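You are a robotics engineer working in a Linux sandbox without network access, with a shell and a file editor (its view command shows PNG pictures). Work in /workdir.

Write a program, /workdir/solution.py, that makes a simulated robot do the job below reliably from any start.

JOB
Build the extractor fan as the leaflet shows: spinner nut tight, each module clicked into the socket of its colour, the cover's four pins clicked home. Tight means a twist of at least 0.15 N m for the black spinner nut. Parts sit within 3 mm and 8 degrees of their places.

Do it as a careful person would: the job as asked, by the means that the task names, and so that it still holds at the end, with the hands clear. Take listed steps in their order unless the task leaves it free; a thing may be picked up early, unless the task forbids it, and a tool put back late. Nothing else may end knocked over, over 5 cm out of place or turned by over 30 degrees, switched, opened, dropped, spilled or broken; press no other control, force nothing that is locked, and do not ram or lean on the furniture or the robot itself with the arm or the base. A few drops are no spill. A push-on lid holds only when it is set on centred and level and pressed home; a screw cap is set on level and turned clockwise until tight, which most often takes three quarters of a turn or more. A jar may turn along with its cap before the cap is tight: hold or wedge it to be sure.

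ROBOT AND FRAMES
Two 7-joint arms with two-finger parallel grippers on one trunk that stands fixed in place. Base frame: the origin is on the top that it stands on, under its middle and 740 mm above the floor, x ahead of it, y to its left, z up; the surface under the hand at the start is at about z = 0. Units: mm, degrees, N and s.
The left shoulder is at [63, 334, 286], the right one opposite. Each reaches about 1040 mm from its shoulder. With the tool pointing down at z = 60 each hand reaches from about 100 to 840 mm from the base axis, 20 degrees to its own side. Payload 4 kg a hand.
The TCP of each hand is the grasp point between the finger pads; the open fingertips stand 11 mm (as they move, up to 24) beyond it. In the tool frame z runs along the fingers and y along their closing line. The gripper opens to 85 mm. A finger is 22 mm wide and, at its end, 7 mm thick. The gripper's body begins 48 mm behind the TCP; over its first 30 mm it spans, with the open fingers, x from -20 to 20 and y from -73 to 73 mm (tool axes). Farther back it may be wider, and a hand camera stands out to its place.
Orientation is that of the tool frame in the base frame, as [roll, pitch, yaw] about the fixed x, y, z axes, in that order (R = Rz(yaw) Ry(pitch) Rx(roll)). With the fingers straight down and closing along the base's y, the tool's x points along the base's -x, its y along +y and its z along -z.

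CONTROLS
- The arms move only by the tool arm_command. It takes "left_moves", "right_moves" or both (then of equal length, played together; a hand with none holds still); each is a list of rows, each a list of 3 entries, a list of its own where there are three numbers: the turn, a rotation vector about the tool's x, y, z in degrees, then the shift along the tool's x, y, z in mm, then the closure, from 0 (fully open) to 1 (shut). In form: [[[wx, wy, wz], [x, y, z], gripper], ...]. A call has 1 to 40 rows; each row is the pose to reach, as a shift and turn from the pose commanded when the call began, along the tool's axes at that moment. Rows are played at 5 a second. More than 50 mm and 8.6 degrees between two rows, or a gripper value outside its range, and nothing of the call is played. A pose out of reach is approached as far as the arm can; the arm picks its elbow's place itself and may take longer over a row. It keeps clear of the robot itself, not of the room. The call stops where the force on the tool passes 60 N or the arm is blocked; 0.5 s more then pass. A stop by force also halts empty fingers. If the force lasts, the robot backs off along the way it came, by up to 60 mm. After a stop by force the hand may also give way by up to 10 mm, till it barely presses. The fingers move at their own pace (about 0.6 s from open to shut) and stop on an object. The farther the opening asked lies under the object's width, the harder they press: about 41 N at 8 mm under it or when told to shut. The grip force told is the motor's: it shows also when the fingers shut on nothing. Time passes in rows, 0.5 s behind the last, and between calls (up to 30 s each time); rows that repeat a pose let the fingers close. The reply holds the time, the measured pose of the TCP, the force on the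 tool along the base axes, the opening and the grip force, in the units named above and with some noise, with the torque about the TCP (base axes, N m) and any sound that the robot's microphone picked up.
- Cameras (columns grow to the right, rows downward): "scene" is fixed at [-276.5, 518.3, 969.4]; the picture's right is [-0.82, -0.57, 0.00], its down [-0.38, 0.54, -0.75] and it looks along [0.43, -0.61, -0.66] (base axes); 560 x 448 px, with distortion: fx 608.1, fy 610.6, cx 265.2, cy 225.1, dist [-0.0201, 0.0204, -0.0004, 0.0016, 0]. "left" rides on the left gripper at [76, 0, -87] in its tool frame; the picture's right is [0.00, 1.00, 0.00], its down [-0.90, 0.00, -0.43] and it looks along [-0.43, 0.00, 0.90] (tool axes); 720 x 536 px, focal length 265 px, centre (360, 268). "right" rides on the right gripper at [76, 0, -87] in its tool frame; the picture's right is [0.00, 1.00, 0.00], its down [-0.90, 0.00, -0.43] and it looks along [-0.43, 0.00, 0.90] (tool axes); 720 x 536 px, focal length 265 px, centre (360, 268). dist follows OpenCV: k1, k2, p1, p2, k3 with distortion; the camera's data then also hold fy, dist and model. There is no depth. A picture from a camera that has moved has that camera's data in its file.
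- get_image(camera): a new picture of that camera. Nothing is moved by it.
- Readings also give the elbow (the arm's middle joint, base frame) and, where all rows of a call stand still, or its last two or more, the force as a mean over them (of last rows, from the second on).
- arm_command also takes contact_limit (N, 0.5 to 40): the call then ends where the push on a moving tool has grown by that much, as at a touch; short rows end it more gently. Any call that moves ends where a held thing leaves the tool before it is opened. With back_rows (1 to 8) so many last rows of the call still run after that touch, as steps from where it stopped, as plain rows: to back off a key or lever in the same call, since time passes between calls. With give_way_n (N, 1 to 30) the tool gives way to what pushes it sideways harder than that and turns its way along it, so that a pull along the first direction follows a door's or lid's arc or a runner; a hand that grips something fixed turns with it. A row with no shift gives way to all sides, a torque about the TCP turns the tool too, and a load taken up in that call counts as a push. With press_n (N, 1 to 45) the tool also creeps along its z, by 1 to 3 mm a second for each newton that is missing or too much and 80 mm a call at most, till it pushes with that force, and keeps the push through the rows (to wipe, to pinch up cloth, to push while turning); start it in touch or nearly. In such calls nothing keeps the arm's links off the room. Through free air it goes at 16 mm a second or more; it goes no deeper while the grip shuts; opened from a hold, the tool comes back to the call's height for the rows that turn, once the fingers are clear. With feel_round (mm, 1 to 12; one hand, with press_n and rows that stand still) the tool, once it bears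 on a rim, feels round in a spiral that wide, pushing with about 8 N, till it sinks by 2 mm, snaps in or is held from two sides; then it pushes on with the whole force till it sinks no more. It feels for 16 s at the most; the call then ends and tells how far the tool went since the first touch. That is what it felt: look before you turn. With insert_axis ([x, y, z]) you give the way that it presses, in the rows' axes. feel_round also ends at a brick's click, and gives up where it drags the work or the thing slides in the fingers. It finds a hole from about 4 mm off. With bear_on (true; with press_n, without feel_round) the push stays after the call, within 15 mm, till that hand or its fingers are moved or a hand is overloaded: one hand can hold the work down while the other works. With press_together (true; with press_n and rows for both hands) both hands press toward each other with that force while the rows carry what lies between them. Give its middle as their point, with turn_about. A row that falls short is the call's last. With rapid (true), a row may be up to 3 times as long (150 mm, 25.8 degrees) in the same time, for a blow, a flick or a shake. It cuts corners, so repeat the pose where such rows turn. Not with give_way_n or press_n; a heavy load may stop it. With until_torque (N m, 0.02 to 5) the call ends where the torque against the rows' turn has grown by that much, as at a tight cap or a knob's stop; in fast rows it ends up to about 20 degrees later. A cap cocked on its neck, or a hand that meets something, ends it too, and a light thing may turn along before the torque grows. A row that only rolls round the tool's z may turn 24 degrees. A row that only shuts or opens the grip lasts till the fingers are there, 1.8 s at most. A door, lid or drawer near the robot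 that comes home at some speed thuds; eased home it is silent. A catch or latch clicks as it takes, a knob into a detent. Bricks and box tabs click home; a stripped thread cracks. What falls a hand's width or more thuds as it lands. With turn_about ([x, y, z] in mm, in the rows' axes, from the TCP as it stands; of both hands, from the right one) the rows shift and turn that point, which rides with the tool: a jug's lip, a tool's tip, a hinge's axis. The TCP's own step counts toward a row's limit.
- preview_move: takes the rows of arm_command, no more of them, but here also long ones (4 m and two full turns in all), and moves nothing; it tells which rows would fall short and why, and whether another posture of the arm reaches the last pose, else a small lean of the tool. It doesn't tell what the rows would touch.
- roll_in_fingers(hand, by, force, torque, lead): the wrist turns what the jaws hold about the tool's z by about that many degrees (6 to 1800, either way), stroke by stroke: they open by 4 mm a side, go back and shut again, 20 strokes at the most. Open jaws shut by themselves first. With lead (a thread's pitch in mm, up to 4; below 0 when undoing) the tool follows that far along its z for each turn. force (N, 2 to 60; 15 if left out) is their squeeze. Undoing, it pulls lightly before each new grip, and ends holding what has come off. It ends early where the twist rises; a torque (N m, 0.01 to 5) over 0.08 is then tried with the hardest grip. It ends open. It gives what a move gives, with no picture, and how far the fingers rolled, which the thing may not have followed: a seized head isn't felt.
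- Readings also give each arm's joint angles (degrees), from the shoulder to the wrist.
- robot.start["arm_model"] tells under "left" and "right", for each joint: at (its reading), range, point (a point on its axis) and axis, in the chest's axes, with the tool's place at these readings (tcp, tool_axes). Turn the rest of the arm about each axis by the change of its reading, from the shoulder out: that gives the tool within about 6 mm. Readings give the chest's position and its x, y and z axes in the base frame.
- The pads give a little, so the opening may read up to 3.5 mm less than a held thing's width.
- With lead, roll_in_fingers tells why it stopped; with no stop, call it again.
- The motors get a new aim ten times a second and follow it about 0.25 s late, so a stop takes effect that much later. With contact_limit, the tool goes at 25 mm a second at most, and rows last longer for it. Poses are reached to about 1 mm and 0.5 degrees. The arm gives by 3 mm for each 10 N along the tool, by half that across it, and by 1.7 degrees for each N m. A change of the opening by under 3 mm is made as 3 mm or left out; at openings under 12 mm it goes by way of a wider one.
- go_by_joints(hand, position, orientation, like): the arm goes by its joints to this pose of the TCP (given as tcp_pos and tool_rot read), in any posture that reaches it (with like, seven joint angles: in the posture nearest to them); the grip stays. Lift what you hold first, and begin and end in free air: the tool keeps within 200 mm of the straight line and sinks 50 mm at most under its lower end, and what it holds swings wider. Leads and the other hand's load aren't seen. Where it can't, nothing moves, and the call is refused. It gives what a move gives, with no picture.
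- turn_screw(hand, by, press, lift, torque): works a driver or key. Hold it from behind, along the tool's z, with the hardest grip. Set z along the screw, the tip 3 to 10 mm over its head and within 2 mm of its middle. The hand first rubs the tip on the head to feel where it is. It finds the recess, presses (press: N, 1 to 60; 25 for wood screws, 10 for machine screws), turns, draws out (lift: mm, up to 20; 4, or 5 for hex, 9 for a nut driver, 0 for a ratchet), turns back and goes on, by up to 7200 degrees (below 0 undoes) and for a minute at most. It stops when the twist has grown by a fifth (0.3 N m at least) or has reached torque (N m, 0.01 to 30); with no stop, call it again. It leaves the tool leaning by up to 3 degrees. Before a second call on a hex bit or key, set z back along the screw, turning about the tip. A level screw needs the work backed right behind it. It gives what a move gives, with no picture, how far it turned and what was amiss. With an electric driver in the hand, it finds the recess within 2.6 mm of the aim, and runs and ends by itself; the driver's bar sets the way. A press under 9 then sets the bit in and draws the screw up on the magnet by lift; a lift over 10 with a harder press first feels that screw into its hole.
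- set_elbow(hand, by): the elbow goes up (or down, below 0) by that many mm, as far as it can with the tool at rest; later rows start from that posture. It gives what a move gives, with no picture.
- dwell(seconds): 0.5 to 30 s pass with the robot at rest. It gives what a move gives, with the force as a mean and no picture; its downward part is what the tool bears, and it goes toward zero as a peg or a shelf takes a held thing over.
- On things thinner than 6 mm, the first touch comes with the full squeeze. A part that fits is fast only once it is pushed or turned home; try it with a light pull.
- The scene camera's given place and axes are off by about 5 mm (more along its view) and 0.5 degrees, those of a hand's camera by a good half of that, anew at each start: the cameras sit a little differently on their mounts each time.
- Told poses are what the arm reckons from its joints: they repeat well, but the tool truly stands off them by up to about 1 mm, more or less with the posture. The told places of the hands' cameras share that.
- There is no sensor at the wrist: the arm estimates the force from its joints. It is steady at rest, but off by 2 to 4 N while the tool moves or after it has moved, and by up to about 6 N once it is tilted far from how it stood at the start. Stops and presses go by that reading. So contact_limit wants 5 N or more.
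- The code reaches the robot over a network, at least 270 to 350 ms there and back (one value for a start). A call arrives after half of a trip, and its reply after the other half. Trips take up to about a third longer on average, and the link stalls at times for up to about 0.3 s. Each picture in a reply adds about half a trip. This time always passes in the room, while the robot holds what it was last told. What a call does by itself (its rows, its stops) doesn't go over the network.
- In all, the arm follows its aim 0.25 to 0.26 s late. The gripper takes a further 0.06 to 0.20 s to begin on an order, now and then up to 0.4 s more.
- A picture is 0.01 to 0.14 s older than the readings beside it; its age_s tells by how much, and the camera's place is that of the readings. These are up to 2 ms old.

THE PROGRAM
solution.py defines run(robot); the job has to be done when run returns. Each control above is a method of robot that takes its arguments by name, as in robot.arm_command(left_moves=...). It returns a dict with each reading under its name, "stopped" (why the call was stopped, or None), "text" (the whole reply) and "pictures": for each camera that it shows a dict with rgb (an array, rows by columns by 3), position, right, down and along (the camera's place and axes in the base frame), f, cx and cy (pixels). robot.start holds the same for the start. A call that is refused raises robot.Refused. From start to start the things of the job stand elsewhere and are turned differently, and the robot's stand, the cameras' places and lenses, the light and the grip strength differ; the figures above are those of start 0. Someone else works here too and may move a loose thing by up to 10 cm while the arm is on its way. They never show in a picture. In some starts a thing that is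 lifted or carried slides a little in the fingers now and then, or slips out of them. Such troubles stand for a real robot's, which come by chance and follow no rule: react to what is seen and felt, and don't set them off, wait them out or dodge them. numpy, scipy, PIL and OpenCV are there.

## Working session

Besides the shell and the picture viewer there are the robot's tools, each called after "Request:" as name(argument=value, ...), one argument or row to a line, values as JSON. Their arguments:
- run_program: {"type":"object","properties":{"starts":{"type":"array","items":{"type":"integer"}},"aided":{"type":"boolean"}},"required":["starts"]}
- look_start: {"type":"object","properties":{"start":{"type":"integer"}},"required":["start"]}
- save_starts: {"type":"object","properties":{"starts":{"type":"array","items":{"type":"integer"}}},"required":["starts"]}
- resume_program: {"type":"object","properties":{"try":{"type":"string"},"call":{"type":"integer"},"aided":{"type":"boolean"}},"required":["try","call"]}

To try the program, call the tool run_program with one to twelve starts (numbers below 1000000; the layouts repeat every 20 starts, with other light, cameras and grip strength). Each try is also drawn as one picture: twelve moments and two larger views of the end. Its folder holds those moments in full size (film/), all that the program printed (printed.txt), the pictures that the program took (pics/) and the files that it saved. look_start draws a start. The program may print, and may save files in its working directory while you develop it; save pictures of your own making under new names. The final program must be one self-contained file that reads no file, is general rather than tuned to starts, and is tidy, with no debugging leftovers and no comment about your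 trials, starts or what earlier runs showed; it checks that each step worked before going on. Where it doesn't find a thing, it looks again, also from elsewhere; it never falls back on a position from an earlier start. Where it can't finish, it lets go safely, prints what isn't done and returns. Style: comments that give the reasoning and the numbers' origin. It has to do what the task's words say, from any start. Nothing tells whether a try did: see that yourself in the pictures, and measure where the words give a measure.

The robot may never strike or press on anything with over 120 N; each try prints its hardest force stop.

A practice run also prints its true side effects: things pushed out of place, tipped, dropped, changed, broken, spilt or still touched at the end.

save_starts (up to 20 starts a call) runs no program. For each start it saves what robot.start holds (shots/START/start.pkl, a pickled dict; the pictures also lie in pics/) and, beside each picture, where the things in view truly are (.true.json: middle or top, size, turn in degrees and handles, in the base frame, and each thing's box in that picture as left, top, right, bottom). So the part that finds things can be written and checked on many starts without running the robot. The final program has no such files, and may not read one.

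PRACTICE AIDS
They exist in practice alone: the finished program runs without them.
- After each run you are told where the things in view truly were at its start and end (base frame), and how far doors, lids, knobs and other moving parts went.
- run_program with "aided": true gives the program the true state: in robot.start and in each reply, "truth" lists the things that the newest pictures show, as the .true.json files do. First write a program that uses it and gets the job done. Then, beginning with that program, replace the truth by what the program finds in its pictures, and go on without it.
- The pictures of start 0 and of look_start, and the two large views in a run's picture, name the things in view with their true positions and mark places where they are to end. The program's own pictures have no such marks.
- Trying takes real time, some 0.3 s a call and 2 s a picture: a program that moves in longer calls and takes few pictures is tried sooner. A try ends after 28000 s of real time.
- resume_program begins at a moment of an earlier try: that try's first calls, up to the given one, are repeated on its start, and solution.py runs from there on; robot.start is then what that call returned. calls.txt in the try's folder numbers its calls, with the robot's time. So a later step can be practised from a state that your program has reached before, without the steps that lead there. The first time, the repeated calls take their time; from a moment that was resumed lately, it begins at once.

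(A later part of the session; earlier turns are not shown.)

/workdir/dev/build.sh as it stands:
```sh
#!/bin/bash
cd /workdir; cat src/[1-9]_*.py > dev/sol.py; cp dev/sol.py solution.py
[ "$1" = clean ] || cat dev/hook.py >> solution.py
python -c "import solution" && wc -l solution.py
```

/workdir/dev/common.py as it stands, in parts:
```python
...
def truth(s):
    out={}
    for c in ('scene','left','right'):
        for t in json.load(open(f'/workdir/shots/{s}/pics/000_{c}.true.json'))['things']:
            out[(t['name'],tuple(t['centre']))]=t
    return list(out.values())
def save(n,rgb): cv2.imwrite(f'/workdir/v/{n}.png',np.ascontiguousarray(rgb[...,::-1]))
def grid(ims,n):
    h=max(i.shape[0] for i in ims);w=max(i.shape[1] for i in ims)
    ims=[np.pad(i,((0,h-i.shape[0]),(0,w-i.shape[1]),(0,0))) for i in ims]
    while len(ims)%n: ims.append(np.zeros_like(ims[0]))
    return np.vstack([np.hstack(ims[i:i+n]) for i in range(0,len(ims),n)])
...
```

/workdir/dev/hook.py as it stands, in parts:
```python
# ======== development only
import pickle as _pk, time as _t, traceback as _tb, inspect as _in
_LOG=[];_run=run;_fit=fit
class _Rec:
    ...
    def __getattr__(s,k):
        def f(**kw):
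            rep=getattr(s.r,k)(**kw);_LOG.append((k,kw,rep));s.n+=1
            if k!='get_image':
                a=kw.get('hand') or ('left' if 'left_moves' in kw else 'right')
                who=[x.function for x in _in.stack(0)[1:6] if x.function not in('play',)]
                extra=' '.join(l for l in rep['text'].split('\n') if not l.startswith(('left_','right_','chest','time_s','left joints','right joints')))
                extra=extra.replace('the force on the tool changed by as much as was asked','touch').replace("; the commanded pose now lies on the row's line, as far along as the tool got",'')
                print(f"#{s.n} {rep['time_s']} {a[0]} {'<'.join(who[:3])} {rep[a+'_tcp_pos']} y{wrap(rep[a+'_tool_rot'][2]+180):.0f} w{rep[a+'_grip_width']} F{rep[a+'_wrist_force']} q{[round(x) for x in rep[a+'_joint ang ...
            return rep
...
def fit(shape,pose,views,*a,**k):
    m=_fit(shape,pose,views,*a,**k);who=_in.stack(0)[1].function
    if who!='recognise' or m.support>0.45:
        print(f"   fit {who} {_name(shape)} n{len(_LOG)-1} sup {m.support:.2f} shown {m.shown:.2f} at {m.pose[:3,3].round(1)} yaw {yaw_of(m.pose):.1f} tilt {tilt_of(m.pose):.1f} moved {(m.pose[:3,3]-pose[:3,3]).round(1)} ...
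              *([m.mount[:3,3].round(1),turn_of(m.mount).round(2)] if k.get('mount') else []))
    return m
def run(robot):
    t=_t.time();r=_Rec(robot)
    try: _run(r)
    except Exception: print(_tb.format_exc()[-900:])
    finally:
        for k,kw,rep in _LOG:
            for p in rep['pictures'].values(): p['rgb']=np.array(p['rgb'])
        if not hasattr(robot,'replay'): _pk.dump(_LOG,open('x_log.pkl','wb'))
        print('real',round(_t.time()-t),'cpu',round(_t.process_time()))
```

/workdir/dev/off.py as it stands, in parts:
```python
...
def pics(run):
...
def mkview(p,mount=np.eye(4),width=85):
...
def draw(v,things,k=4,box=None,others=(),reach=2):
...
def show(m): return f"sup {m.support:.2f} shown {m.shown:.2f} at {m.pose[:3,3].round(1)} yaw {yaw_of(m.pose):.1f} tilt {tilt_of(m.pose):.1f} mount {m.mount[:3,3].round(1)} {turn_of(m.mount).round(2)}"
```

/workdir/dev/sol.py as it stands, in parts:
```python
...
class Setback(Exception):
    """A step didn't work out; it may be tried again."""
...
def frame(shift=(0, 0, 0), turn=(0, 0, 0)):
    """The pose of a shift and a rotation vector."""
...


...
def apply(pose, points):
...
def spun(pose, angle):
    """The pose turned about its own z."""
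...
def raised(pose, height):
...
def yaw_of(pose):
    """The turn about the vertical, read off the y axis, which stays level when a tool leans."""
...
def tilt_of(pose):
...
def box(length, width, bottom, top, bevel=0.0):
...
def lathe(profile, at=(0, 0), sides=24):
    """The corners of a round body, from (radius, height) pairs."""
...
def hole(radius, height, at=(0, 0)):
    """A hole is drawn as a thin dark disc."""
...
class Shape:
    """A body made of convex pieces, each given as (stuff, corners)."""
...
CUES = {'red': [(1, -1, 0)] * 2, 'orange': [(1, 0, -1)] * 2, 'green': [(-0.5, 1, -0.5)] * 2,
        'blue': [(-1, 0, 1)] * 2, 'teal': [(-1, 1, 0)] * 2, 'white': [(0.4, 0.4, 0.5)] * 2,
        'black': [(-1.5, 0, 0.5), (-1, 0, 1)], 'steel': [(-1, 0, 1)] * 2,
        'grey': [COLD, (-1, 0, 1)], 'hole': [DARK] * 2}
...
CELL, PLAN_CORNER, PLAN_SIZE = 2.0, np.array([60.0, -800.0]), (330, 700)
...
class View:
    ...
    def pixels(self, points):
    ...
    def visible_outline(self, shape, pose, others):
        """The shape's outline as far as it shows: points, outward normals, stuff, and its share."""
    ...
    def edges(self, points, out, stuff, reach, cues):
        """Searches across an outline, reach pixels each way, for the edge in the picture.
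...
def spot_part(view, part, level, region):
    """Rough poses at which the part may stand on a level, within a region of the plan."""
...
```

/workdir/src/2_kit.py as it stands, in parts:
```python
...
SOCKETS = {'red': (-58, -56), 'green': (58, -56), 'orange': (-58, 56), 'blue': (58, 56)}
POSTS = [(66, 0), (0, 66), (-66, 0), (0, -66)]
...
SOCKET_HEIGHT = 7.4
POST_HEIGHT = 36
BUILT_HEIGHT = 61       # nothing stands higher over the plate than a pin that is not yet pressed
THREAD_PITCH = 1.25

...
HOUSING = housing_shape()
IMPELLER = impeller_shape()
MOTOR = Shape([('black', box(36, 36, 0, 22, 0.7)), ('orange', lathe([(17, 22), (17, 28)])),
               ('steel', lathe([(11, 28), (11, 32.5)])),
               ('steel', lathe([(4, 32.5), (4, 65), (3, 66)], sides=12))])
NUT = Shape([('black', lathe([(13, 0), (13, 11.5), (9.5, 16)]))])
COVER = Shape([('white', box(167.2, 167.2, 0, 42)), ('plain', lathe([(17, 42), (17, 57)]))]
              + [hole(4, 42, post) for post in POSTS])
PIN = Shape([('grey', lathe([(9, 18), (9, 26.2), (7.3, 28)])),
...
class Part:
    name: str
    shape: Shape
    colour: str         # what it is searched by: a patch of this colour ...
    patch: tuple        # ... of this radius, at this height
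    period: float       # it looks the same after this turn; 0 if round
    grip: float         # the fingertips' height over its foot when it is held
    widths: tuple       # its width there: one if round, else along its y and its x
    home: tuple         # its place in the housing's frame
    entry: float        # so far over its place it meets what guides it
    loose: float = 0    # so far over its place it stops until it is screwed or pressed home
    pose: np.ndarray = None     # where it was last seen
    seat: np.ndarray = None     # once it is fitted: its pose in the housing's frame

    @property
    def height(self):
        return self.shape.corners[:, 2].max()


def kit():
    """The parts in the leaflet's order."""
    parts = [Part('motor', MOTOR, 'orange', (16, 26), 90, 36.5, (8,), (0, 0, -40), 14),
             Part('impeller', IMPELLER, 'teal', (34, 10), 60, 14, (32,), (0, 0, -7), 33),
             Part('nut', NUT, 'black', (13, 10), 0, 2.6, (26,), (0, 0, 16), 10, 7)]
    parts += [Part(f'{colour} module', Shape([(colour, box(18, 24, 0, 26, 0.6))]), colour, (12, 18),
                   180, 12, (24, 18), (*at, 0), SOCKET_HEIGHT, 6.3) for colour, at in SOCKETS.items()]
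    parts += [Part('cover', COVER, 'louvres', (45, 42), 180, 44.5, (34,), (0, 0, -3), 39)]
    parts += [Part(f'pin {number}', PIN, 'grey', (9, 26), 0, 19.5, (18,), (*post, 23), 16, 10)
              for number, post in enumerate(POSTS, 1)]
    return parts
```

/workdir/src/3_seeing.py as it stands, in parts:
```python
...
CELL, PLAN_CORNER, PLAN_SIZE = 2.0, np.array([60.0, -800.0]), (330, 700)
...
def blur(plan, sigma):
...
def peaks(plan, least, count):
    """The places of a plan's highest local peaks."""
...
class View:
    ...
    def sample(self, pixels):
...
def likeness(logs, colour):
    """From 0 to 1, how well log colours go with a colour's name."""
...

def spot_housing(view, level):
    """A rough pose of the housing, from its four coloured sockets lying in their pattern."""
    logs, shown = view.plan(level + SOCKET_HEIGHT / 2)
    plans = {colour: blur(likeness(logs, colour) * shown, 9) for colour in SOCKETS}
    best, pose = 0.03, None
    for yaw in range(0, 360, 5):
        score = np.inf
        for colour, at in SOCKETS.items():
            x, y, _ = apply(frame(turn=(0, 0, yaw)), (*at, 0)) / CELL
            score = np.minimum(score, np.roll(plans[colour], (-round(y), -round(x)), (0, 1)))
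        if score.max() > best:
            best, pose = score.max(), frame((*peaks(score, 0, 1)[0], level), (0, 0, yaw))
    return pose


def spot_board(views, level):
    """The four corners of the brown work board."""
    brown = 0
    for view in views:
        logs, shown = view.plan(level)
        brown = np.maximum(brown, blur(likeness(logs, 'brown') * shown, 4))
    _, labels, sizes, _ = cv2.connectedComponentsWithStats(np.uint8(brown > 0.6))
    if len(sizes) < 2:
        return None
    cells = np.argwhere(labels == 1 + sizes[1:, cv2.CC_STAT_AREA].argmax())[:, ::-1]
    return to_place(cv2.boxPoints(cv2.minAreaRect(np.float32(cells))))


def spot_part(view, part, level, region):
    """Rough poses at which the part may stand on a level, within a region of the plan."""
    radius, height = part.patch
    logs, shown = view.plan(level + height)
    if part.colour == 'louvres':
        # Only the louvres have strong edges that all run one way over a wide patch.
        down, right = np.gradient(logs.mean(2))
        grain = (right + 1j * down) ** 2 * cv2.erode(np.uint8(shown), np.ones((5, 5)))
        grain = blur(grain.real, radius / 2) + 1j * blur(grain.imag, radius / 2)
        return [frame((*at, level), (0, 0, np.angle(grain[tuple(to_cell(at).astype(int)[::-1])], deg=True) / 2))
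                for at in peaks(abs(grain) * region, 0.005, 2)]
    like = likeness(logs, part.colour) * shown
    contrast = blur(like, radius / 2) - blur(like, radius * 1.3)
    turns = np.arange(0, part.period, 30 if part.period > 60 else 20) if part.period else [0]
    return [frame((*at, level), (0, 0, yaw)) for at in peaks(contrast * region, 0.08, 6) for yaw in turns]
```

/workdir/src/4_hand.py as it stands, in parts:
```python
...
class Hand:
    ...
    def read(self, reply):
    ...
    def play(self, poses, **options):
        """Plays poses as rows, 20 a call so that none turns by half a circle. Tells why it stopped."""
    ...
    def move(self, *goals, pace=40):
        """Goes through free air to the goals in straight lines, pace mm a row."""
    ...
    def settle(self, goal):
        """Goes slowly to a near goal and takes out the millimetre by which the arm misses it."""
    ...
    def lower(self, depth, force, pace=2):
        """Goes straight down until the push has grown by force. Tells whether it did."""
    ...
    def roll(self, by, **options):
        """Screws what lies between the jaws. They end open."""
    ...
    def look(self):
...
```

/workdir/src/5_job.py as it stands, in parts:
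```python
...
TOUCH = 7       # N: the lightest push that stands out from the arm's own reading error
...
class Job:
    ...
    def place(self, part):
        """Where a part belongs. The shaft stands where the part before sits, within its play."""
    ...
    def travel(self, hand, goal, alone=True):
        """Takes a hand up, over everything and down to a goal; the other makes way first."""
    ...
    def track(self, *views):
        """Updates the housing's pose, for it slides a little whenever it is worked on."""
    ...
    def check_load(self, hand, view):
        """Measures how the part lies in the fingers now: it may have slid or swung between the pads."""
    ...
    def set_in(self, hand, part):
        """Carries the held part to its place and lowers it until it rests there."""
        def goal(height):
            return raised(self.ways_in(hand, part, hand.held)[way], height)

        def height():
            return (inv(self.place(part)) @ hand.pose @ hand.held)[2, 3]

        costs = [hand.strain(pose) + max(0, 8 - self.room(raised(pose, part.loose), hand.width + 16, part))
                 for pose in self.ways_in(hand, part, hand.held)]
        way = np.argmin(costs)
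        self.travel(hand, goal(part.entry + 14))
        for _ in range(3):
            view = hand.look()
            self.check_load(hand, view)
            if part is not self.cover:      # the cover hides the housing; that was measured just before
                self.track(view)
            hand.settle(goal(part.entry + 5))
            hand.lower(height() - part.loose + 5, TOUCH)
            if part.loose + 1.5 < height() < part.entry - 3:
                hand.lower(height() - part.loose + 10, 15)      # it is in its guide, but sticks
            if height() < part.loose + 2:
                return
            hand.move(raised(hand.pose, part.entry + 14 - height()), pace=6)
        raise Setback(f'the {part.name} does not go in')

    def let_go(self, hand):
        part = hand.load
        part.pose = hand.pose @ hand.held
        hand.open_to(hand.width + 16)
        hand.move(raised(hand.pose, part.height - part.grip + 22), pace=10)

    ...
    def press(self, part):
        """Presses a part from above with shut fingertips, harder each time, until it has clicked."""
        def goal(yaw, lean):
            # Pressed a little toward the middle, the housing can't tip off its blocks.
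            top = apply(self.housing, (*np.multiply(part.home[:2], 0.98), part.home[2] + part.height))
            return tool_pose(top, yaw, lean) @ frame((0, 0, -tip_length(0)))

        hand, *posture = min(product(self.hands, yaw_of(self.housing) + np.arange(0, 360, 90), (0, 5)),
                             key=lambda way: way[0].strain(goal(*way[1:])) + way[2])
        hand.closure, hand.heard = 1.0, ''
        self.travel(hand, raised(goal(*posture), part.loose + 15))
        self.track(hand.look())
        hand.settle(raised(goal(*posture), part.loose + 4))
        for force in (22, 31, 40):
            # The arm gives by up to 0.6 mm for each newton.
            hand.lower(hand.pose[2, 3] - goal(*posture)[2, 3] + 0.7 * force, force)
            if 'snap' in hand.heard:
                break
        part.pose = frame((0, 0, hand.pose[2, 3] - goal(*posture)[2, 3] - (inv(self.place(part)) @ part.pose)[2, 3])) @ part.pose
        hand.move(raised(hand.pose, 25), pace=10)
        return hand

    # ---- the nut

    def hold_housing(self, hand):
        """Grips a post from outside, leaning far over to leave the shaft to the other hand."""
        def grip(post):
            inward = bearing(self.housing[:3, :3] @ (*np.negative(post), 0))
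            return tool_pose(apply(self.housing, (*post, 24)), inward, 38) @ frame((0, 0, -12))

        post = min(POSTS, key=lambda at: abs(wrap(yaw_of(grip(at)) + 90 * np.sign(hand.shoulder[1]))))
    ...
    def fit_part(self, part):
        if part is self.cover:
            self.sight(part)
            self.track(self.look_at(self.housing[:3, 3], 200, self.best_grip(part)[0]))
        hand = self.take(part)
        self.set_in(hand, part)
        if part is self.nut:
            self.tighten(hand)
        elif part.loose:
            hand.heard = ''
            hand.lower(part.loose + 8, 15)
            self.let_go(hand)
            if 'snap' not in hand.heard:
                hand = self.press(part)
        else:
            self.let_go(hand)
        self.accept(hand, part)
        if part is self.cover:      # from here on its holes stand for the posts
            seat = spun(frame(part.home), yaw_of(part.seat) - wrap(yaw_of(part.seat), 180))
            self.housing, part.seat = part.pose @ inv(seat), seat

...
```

```bash
cd /workdir/dev; cat > t2.py <<'EOF'
from off import *
P=pics(13)
H=frame((265,-210,53))
vs=[mkview(P[i]) for i in (6,7,8)]
m=fit(HOUSING,H,vs,(8,8,5,.2,.2,4),(10,6,4,3,2,2,2),mount=(3,3,6,.4,.4,.4));M=m.mount
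ims=[]
for i,w,pose,oth in ((9,85,frame((415.6,-9.5,9)),[]),(10,24,frame((415.4,-9.1,9)),[]),(13,24,frame((266.2,-210.6,13)),[(HOUSING,m.pose)]),(14,24,frame((266.2,-210.6,13)),[(HOUSING,m.pose)])):
    v=mkview(P[i],M,w)
    f=fit(MOTOR,pose,[v],(3,3,0,0,0,3),others=oth);print(show(f))
    c=v.pixels(apply(f.pose,(0,0,28))).astype(int)
    ims.append(draw(v,[(MOTOR,f.pose)],5,box=[c[0]-70,c[1]-70,c[0]+70,c[1]+70],others=oth))
save('m',grid(ims,2))
EOF
python t2.py
```

```text
sup 0.80 shown 1.00 at [416.2  -9.9   9. ] yaw -0.3 tilt 0.0 mount [ 0.  0. -0.] [-0.  0.  0.]
sup 0.57 shown 1.00 at [415.7  -9.7   9. ] yaw -0.1 tilt 0.0 mount [ 0.  0. -0.] [-0. -0. -0.]
sup 0.74 shown 0.76 at [ 266.5 -210.6   13. ] yaw 0.3 tilt 0.0 mount [ 0.  0. -0.] [-0. -0. -0.]
sup 0.64 shown 0.77 at [ 266.1 -211.2   13. ] yaw 0.6 tilt 0.0 mount [-0.  0. -0.] [-0. -0.  0.]
```

View /workdir/v/m.png

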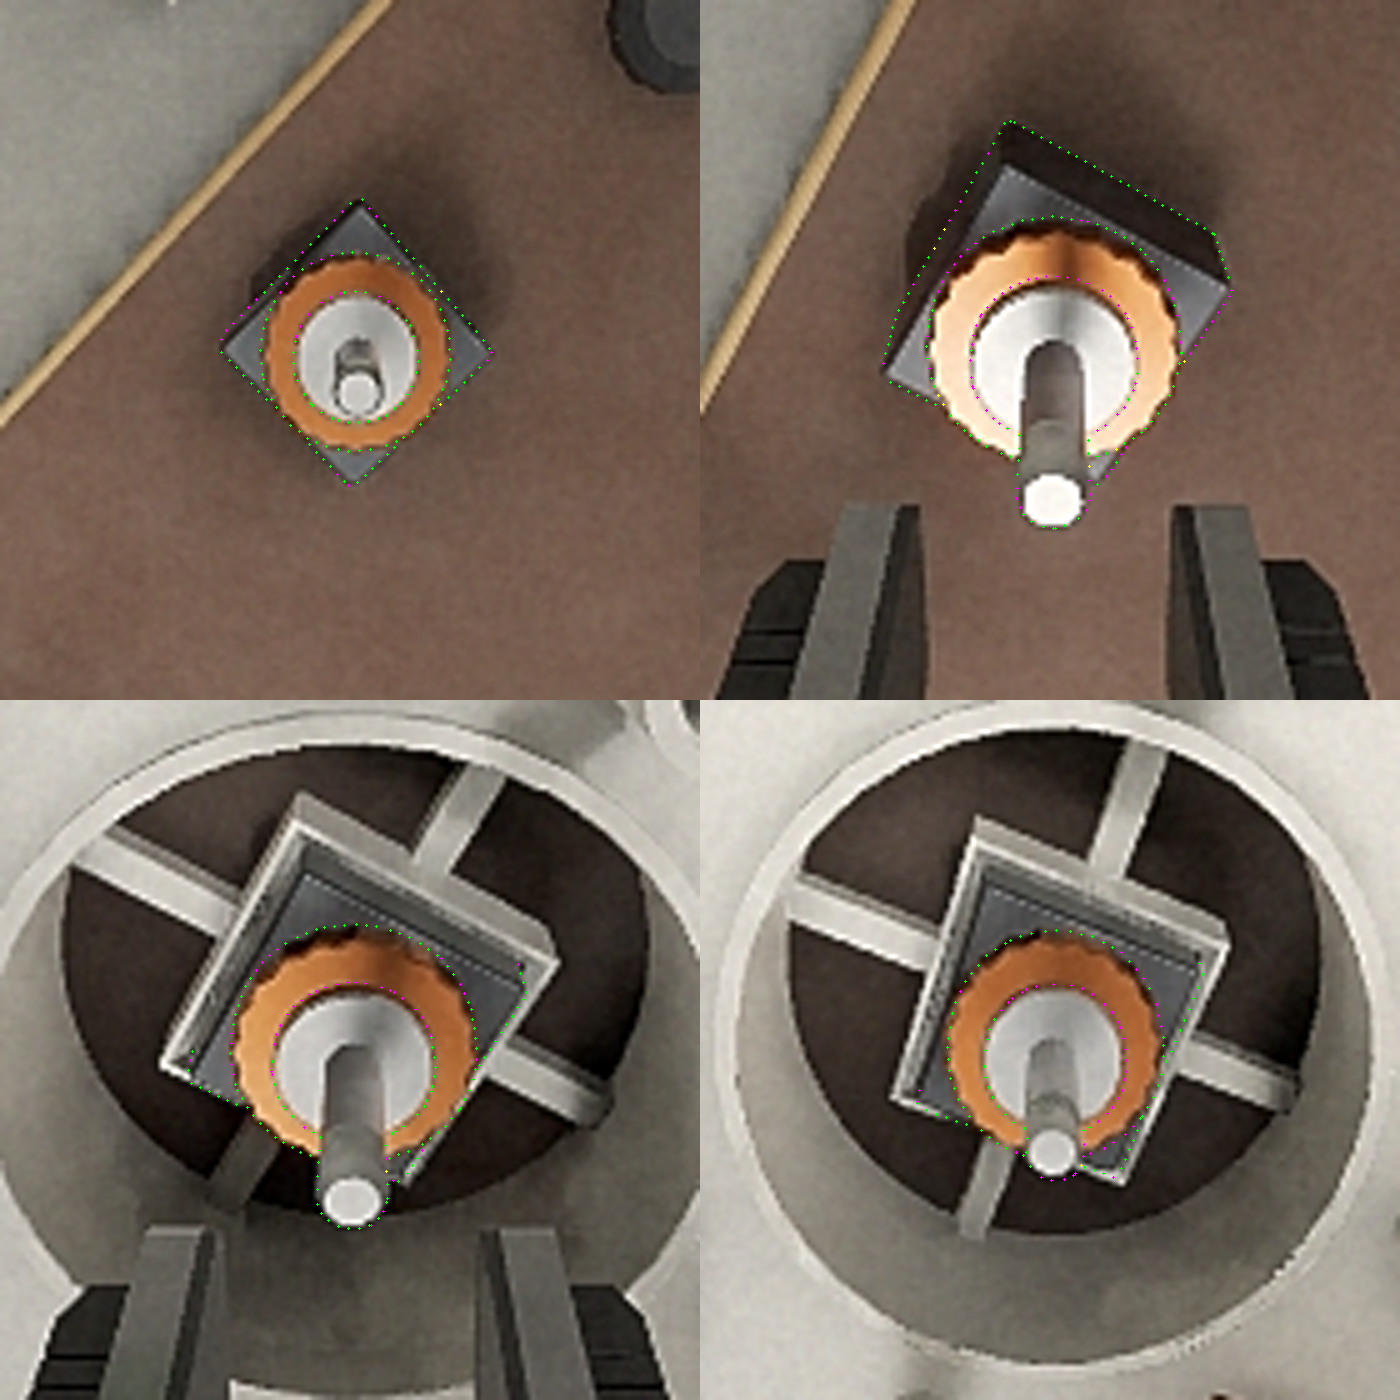

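```bash
cd /workdir/dev; cat >> off.py <<'EOF'
def cost_of(shape,groups,leeway=(2,2,0,0,0,2)):
    tot=[]
    for pose,views,oth in groups:
        m=fit(shape,pose,views,leeway,(3,2),oth)
        for v in views:
            p,o,s,_=v.visible_outline(shape,m.pose,oth)
            if len(p)<10: continue
            off,ok,_=v.edges(p,o,s,2.5,CUES)
            tot.append(np.where(ok,np.log1p((off/0.6)**2),2).mean())
    return np.mean(tot)
def descend(make,x,groups,steps=(1,0.5,0.25),leeway=(2,2,0,0,0,2),free=None):
    x=dict(x);best=cost_of(make(**x),groups,leeway);print('start',round(best,3))
    for st in steps:
        for _ in range(3):
            ch=False
            for k in free or x:
                for d in (st,-st):
                    while True:
                        y={**x,k:x[k]+d};c=cost_of(make(**y),groups,leeway)
                        if c<best-1e-3: best,x,ch=c,y,True
                        else: break
            if not ch: break
        print(st,round(best,3),x)
    return x
EOF
cat > t2.py <<'EOF'
from off import *
P=pics(13)
H=frame((265,-210,53))
vs=[mkview(P[i]) for i in (6,7,8)]
m=fit(HOUSING,H,vs,(8,8,5,.2,.2,4),(10,6,4,3,2,2,2),mount=(3,3,6,.4,.4,.4));M=m.mount
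G=[(pose,[mkview(P[i],M,w)],oth) for i,w,pose,oth in ((9,85,frame((416.2,-9.9,9)),[]),(10,24,frame((415.7,-9.7,9)),[]),(13,24,frame((266.5,-210.6,13)),[(HOUSING,m.pose)]),(14,24,frame((266.2,-211,13)),[(HOUSING,m.pose)]))]
def make(w,h,r1,h1,r2,h2,r3,h3):
    return Shape([('black', box(w, w, 0, h, 0.3)), ('orange', lathe([(r1, h), (r1, h1)])),('steel', lathe([(r2, h1), (r2, h2)])),
               ('steel', lathe([(r3, h2), (r3, h3-1), (r3-1, h3)], sides=12))])
x=descend(make,dict(w=36,h=20,r1=16.5,h1=28,r2=10,h2=32,r3=4,h3=66),G)
S=make(**x);ims=[]
for pose,(v,),oth in G:
    f=fit(S,pose,[v],(3,3,0,0,0,3),others=oth);print(show(f));print('  z free',show(fit(S,pose,[v],(3,3,5,0,0,3),others=oth)))
    c=v.pixels(apply(f.pose,(0,0,28))).astype(int)
    ims.append(draw(v,[(S,f.pose)],4,box=[c[0]-60,c[1]-60,c[0]+60,c[1]+60],others=oth))
save('m',grid(ims,4))
EOF
time python t2.py
```

```text
start 0.651
1 0.572 {'w': 36, 'h': 20, 'r1': 16.5, 'h1': 29, 'r2': 10, 'h2': 33, 'r3': 4, 'h3': 65}
0.5 0.572 {'w': 36, 'h': 20, 'r1': 16.5, 'h1': 29, 'r2': 10, 'h2': 33, 'r3': 4, 'h3': 65}
0.25 0.532 {'w': 36, 'h': 20, 'r1': 16.25, 'h1': 29, 'r2': 10.25, 'h2': 33, 'r3': 4, 'h3': 65}
sup 0.87 shown 1.00 at [416.   -9.9   9. ] yaw 0.4 tilt 0.0 mount [-0.  0. -0.] [-0.  0.  0.]
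  z free sup 0.87 shown 1.00 at [415.9  -9.9   8.1] yaw 1.0 tilt 0.0 mount [-0. -0. -0.] [0. 0. 0.]
sup 0.87 shown 1.00 at [415.7  -9.5   9. ] yaw -0.1 tilt 0.0 mount [ 0.  0. -0.] [-0. -0. -0.]
  z free sup 0.87 shown 1.00 at [415.5  -9.2   8.1] yaw 0.2 tilt 0.0 mount [ 0. -0. -0.] [-0. -0. -0.]
sup 0.91 shown 0.75 at [ 266.3 -210.4   13. ] yaw -0.4 tilt 0.0 mount [-0. -0. -0.] [ 0. -0. -0.]
  z free sup 0.92 shown 0.75 at [ 266.2 -210.2   12.7] yaw -0.6 tilt 0.0 mount [-0. -0. -0.] [ 0. -0. -0.]
sup 0.87 shown 0.76 at [ 266.4 -211.2   13. ] yaw -0.9 tilt 0.0 mount [ 0. -0.  0.] [ 0.  0. -0.]
  z free sup 0.85 shown 0.76 at [ 266.5 -211.4   13.5] yaw -0.7 tilt 0.0 mount [0. 0. 0.] [ 0. -0. -0.]
real	0m4.947s
user	0m5.719s
sys	0m0.296s
```

View /workdir/v/m.png

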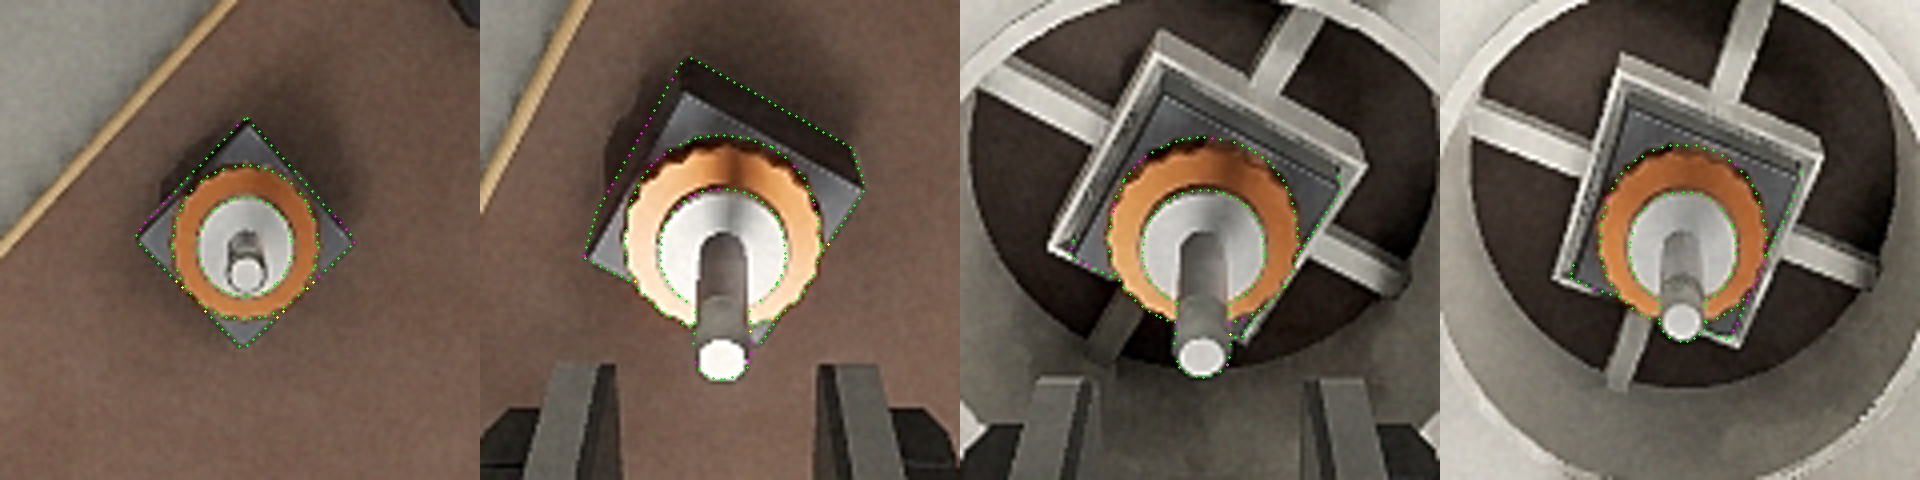

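```bash
cd /workdir; python - <<'EOF'
import re
p='src/2_kit.py';s=open(p).read()
a=s.index("MOTOR = Shape(");b=s.index("NUT = Shape")
s=s[:a]+"""MOTOR = Shape([('black', box(36, 36, 0, 20, 0.3)), ('orange', lathe([(16.3, 20), (16.3, 29)])),
               ('steel', lathe([(10.1, 29), (10.1, 33)])),
               ('steel', lathe([(4, 33), (4, 64.5), (3, 65.5)], sides=12))])
"""+s[b:]
open(p,'w').write(s)
EOF
dev/build.sh; cd dev; cat > t3.py <<'EOF'
from off import *
P=pics(13)
H=frame((265,-210,53));part=kit()[7]
ims=[]
for i in (0,1,2,3,5):
    v=mkview(P[i])
    gs=spot_part(v,part,9,np.ones(PLAN_SIZE[::-1]))
    for g in gs:
        m=fit(COVER,g,[v],(6,6,.5,0,0,15),(8,5,3,2),[(HOUSING,H)]);print(i,g[:3,3],round(yaw_of(g)),show(m))
    ims.append(draw(v,[(COVER,g) for g in gs] or [(HOUSING,H)],1,box=[0,0,720,536]))
save('m',grid(ims,3))
EOF
python t3.py
```

```text
1036 solution.py
0 [ 298. -390.    9.] 0 sup 0.18 shown 0.42 at [ 300.4 -379.4    9. ] yaw 0.3 tilt 0.0 mount [ 0. -0. -0.] [0. 0. 0.]
0 [718.  52.   9.] -41 sup 0.21 shown 0.52 at [723.7  50.3   9. ] yaw -42.8 tilt 0.0 mount [0. 0. 0.] [-0.  0. -0.]
1 [ 344. -448.    9.] 0 sup 0.08 shown 0.71 at [ 350.1 -451.1    8.9] yaw -1.0 tilt 0.0 mount [-0.  0. -0.] [-0. -0.  0.]
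1 [ 336. -400.    9.] 0 sup 0.17 shown 0.88 at [ 332.6 -402.5    9.5] yaw -2.0 tilt 0.0 mount [-0. -0.  0.] [-0.  0.  0.]
2 [ 234. -228.    9.] 50 sup 0.07 shown 0.52 at [ 228.5 -223.6    8.9] yaw 42.9 tilt 0.0 mount [ 0.  0. -0.] [-0.  0. -0.]
2 [ 250. -124.    9.] -90 sup 0.19 shown 0.39 at [ 248.9 -122.6    9. ] yaw -90.1 tilt 0.0 mount [ 0.  0. -0.] [-0.  0.  0.]
3 [ 368. -424.    9.] 0 sup 0.49 shown 0.72 at [ 368.6 -421.8    9.3] yaw -0.3 tilt 0.0 mount [ 0. -0.  0.] [ 0. -0. -0.]
3 [ 308. -410.    9.] -1 sup 0.35 shown 0.92 at [ 308.6 -421.4    9.5] yaw -0.2 tilt 0.0 mount [-0. -0.  0.] [ 0. -0. -0.]
5 [ 254. -174.    9.] -78 sup 0.11 shown 0.57 at [ 250.3 -172.5    9. ] yaw -76.0 tilt 0.0 mount [-0. -0. -0.] [ 0. -0. -0.]
5 [ 284. -172.    9.] 72 sup 0.11 shown 0.48 at [ 279.  -175.7    9. ] yaw 74.5 tilt 0.0 mount [-0.  0.  0.] [-0. -0. -0.]
```

View /workdir/v/m.png

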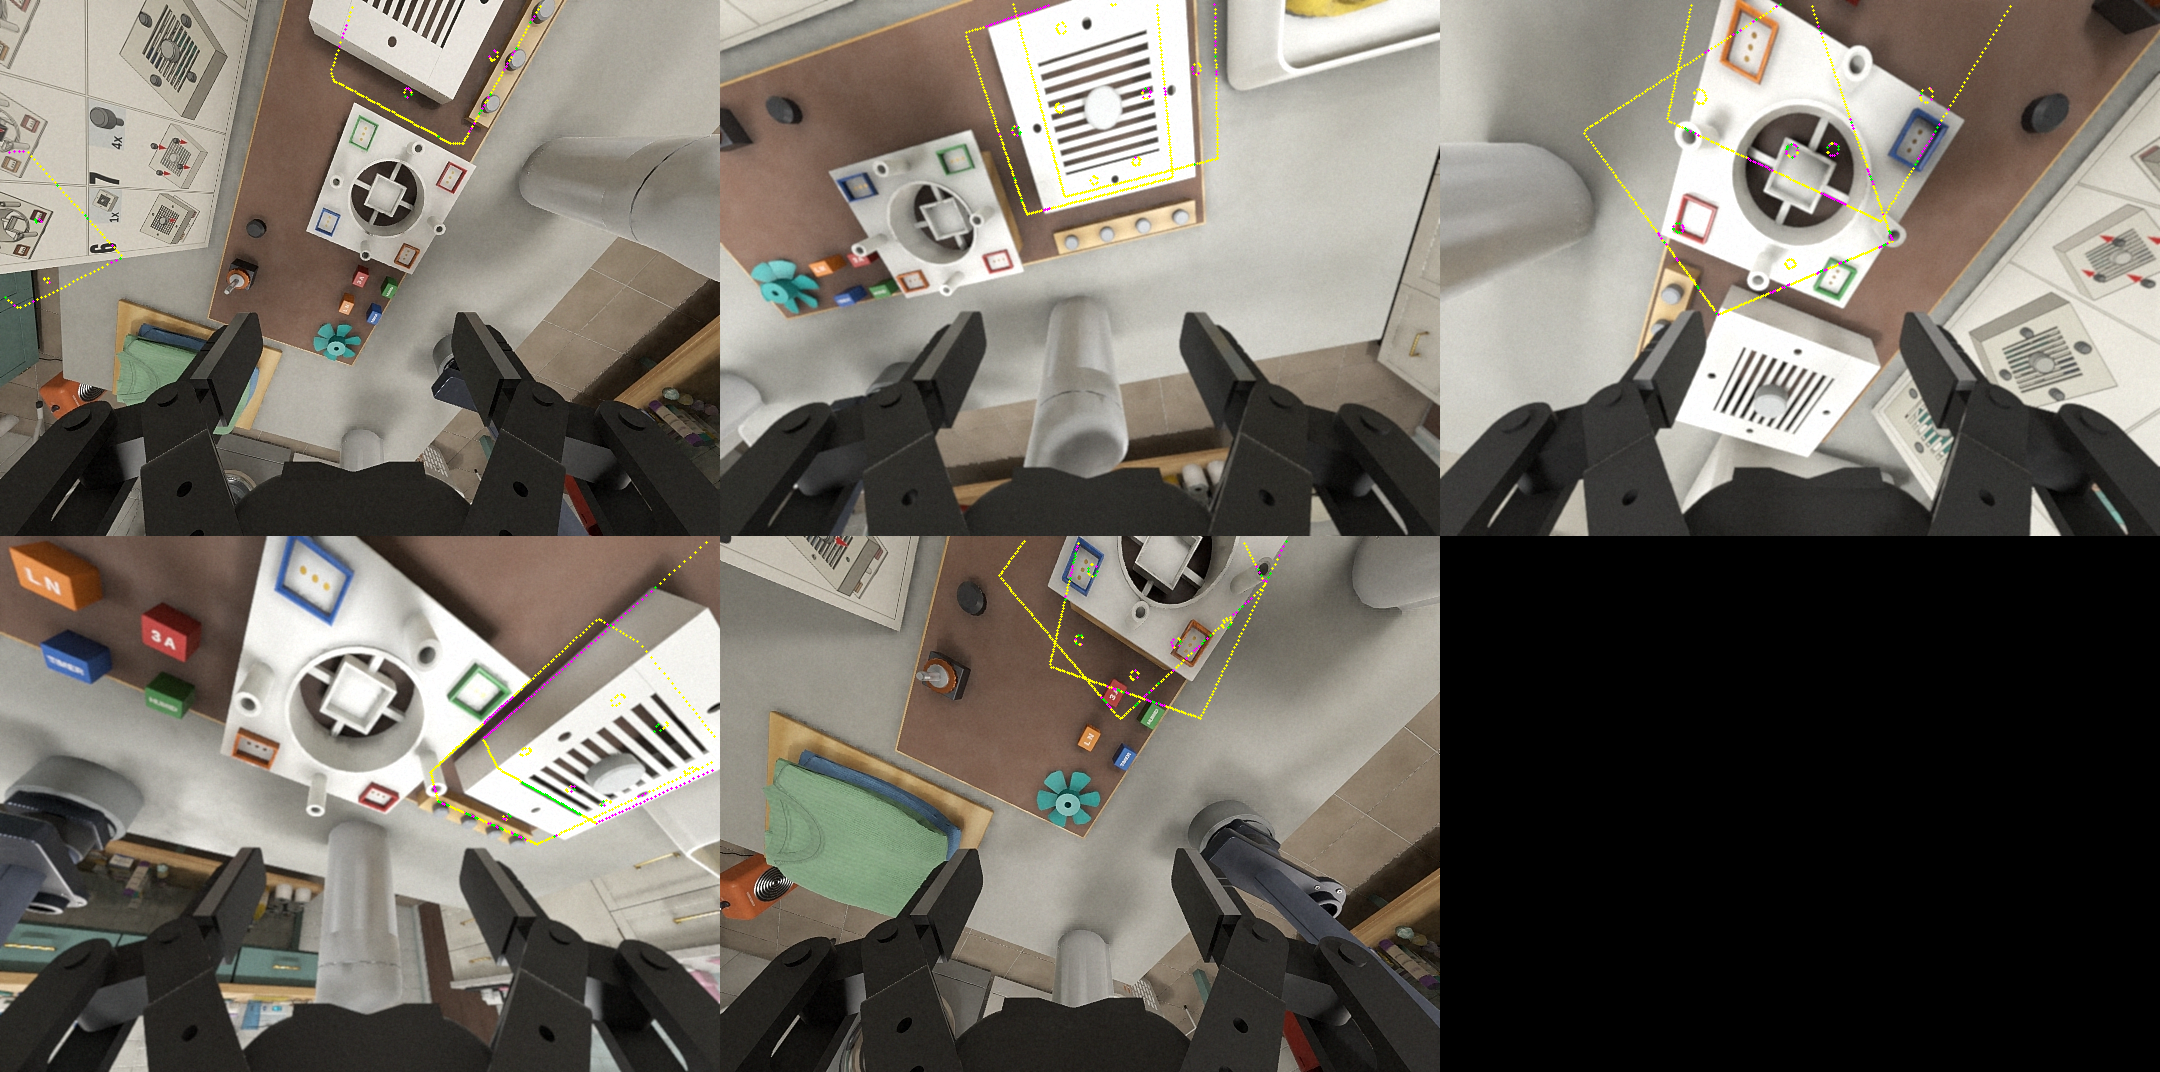

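```bash
cd /workdir; python - <<'EOF'
p='src/3_seeing.py';s=open(p).read()
a=s.index("def spot_housing");b=s.index("def spot_board")
s=s[:a]+'''def spot_pattern(marks, least, level):
    """The pose at which each of several plans answers at its own offset; marks are (plan, offset)."""
    pose = None
    for yaw in range(0, 360, 4):
        score = np.inf
        for plan, at in marks:
            x, y, _ = apply(frame(turn=(0, 0, yaw)), (*at, 0)) / CELL
            score = np.minimum(score, np.roll(plan, (-round(y), -round(x)), (0, 1)))
        if score.max() > least:
            least, pose = score.max(), frame((*peaks(score, 0, 1)[0], level), (0, 0, yaw))
    return pose


def spot_housing(view, level):
    """A rough pose of the housing, from its four coloured sockets."""
    logs, shown = view.plan(level + SOCKET_HEIGHT / 2)
    return spot_pattern([(blur(likeness(logs, colour) * shown, 9), at) for colour, at in SOCKETS.items()],
                        0.03, level)


def spot_cover(view, level):
    """A rough pose of the cover, from its four holes; the louvres run along its y."""
    logs, shown = view.plan(level + COVER_TOP)
    bright = blur(logs.mean(2), 1)
    ring = cv2.circle(np.zeros((9, 9), np.uint8), (4, 4), 4, 1)
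    spots = blur(cv2.dilate((cv2.erode(bright, ring) - bright) * shown, np.ones((3, 3))), 2)
    pose = spot_pattern([(spots, at) for at in POSTS], 0.1, level)
    if pose is None:
        return None
    lines = np.array([[(x, y, COVER_TOP) for x in range(-40, 41)] for y in (-30, 30)])
    return max((pose, spun(pose, 90)),
               key=lambda way: view.sample(view.pixels(apply(way, lines))).std(1).sum())


'''+s[b:]
a=s.index("def spot_part")
s=s[:a]+'''def spot_part(view, part, level, region):
    """Rough poses at which the part may stand on a level, within a region of the plan."""
    if part.shape is COVER:
        return [pose for pose in [spot_cover(view, level)] if pose is not None]
    radius, height = part.patch
    logs, shown = view.plan(level + height)
    like = likeness(logs, part.colour) * shown
    contrast = blur(like, radius / 2) - blur(like, radius * 1.3)
    turns = np.arange(0, part.period, 30 if part.period > 60 else 20) if part.period else [0]
    return [frame((*at, level), (0, 0, yaw)) for at in peaks(contrast * region, 0.08, 6) for yaw in turns]

'''
open(p,'w').write(s)
p='src/2_kit.py';s=open(p).read()
s=s.replace("POST_HEIGHT = 36\n","POST_HEIGHT = 36\nCOVER_TOP = 42\n")
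s=s.replace("box(167.2, 167.2, 0, 42)), ('plain', lathe([(17, 42), (17, 57)]))]\n              + [hole(4, 42, post)","box(167.2, 167.2, 0, COVER_TOP)), ('plain', lathe([(17, COVER_TOP), (17, 57)]))]\n              + [hole(4, COVER_TOP, post)")
s=s.replace("Part('cover', COVER, 'louvres', (45, 42),","Part('cover', COVER, 'white', (83, COVER_TOP),")
s=s.replace("    seat: np.ndarray = None     # once","    clicked: bool = False\n    seat: np.ndarray = None     # once")
open(p,'w').write(s)

p='src/5_job.py';s=open(p).read()
a=s.index("        self.travel(hand, goal(part.entry + 14))");b=s.index("    def let_go")
s=s[:a]+'''        self.travel(hand, goal(part.entry + 14))
        self.check_load(hand, hand.look())
        for aside in [(0, 0), (0, 0), (1, 0), (-1, 0), (0, 1), (0, -1)]:
            for over in (5, 3):
                view = hand.look()
                self.check_load(hand, view)
                if part is not self.cover:      # the cover hides the housing; that was measured just before
                    self.track(view)
                hand.settle(goal(part.entry + over) @ frame((*aside, 0)))
            hand.lower(height() - part.loose + 5, TOUCH)
            if part.loose + 2 < height() < (part.entry + part.loose) / 2:
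                hand.lower(height() - part.loose + 10, 15)      # it is deep in its guide, but sticks
            if height() < part.loose + 2.5:
                return
            hand.move(raised(hand.pose, part.entry + 6 - height()), pace=6)
        raise Setback(f'the {part.name} does not go in')

'''+s[b:]
s=s.replace("        self.check_load(hand, hand.look())\n        for aside","        for aside")
a=s.index("        for force in (22, 31, 40):");b=s.index("    # ---- the nut")
s=s[:a]+'''        for force in (22, 31, 40):
            # The arm gives by up to 0.6 mm for each newton.
            hand.lower(hand.pose[2, 3] - goal(*posture)[2, 3] + 0.7 * force, force)
            if 'snap' in hand.heard:
                break
        else:
            hand.play([hand.pose] * 10, press_n=45)
        part.clicked |= 'snap' in hand.heard
        part.pose = self.place(part)
        hand.move(raised(hand.pose, 25), pace=10)
        return hand

'''+s[b:]
s=s.replace('''            self.let_go(hand)
            if 'snap' not in hand.heard:
                hand = self.press(part)''','''            part.clicked = 'snap' in hand.heard
            self.let_go(hand)
            if not part.clicked:
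                hand = self.press(part)''')
open(p,'w').write(s)

p='dev/hook.py';s=open(p).read()
s=s.replace("""            for p in rep['pictures'].values(): p['rgb']=np.array(p['rgb'])
        if not hasattr(robot,'replay'): _pk.dump(_LOG,open('x_log.pkl','wb'))""","""            pass
        if not hasattr(robot,'replay'): _pk.dump([(k,kw,{**rep,'pictures':{c:{a:b for a,b in p.items() if a!='rgb'} for c,p in rep['pictures'].items()}}) for k,kw,rep in _LOG],open('x_log.pkl','wb'))""")
s=s.replace("'left joints','right joints')))","'left joints','right joints')))\n                extra=_re.sub(r'(left|right) joints allow a turn.*?\\]','',extra).strip()")
s=s.replace("import pickle as _pk,","import re as _re, pickle as _pk,")
s=s.replace("if who!='recognise' or m.support>0.45:","if who!='recognise':")
s=s.replace("def run(robot):","""_rec=Job.recognise
def _recognise(self,view,part,*a,**k):
    r=_rec(self,view,part,*a,**k)
    if r is not None: print(f"   recognised {part.name} n{len(_LOG)-1} at {r[:3,3].round(1)} yaw {yaw_of(r):.1f} tilt {tilt_of(r):.0f}")
    return r
Job.recognise=_recognise
def run(robot):""")
open(p,'w').write(s)
EOF
dev/build.sh; cd dev; python t3.py
```

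```text
1063 solution.py
1 [ 332. -422.    9.] 0 sup 0.65 shown 0.85 at [ 331.8 -421.5   11.6] yaw -0.7 tilt 0.0 mount [-0. -0.  0.] [-0. -0. -0.]
3 [ 334. -424.    9.] 0 sup 0.91 shown 0.86 at [ 333.1 -418.7   12.7] yaw -0.5 tilt 0.0 mount [ 0. -0.  0.] [ 0. -0. -0.]
```

```bash
cd /workdir; python - <<'EOF'
import sys;sys.path.insert(0,'dev')
from common import *
seen={}
for s in range(20):
    for t in truth(s):
        seen.setdefault(t['name'],[]).append((s,t.get('centre'),t.get('size')))
for k,v in seen.items():
    print(k,len(v),v[0], max(x[1][2]+x[2][2]/2 for x in v))
EOF
```

```text
fan motor 20 (0, [415.0, -10.0, 42.0], [36.0, 36.0, 66.0]) 75.0
fan impeller 20 (0, [227.0, 60.0, 21.0], [87.0, 82.0, 23.0]) 32.5
louvred fan cover 20 (0, [331.0, -420.0, 38.0], [167.0, 167.0, 57.0]) 66.5
black spinner nut 20 (0, [415.0, -90.0, 17.0], [26.0, 26.0, 16.0]) 25.0
blue timer module 20 (0, [195.0, -28.0, 22.0], [24.0, 18.0, 26.0]) 35.0
green humidity module 20 (0, [195.0, -84.0, 22.0], [24.0, 18.0, 26.0]) 35.0
orange terminal module 20 (0, [245.0, -28.0, 22.0], [24.0, 18.0, 26.0]) 35.0
red fuse module 20 (0, [245.0, -84.0, 22.0], [24.0, 18.0, 26.0]) 35.0
grey push pin 79 (0, [201.0, -355.0, 25.0], [18.0, 18.0, 28.0]) 39.0
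extractor fan leaflet 20 (0, [579.0, -182.0, 133.0], [420.0, 193.0, 265.0]) 265.5Traceback (most recent call last):
  File "<stdin>", line 8, in <module>
  File "<stdin>", line 8, in <genexpr>
TypeError: 'NoneType' object is not subscriptable
```

```bash
cd /workdir/dev; python - <<'EOF'
from common import *
ims=[cv2.resize(cv2.imread(f'/workdir/shots/{s}/pics/000_scene.png')[...,::-1],None,fx=0.7,fy=0.7,interpolation=cv2.INTER_AREA) for s in range(20)]
save('m',grid(ims,5))
EOF
```

```text
(no output)
```

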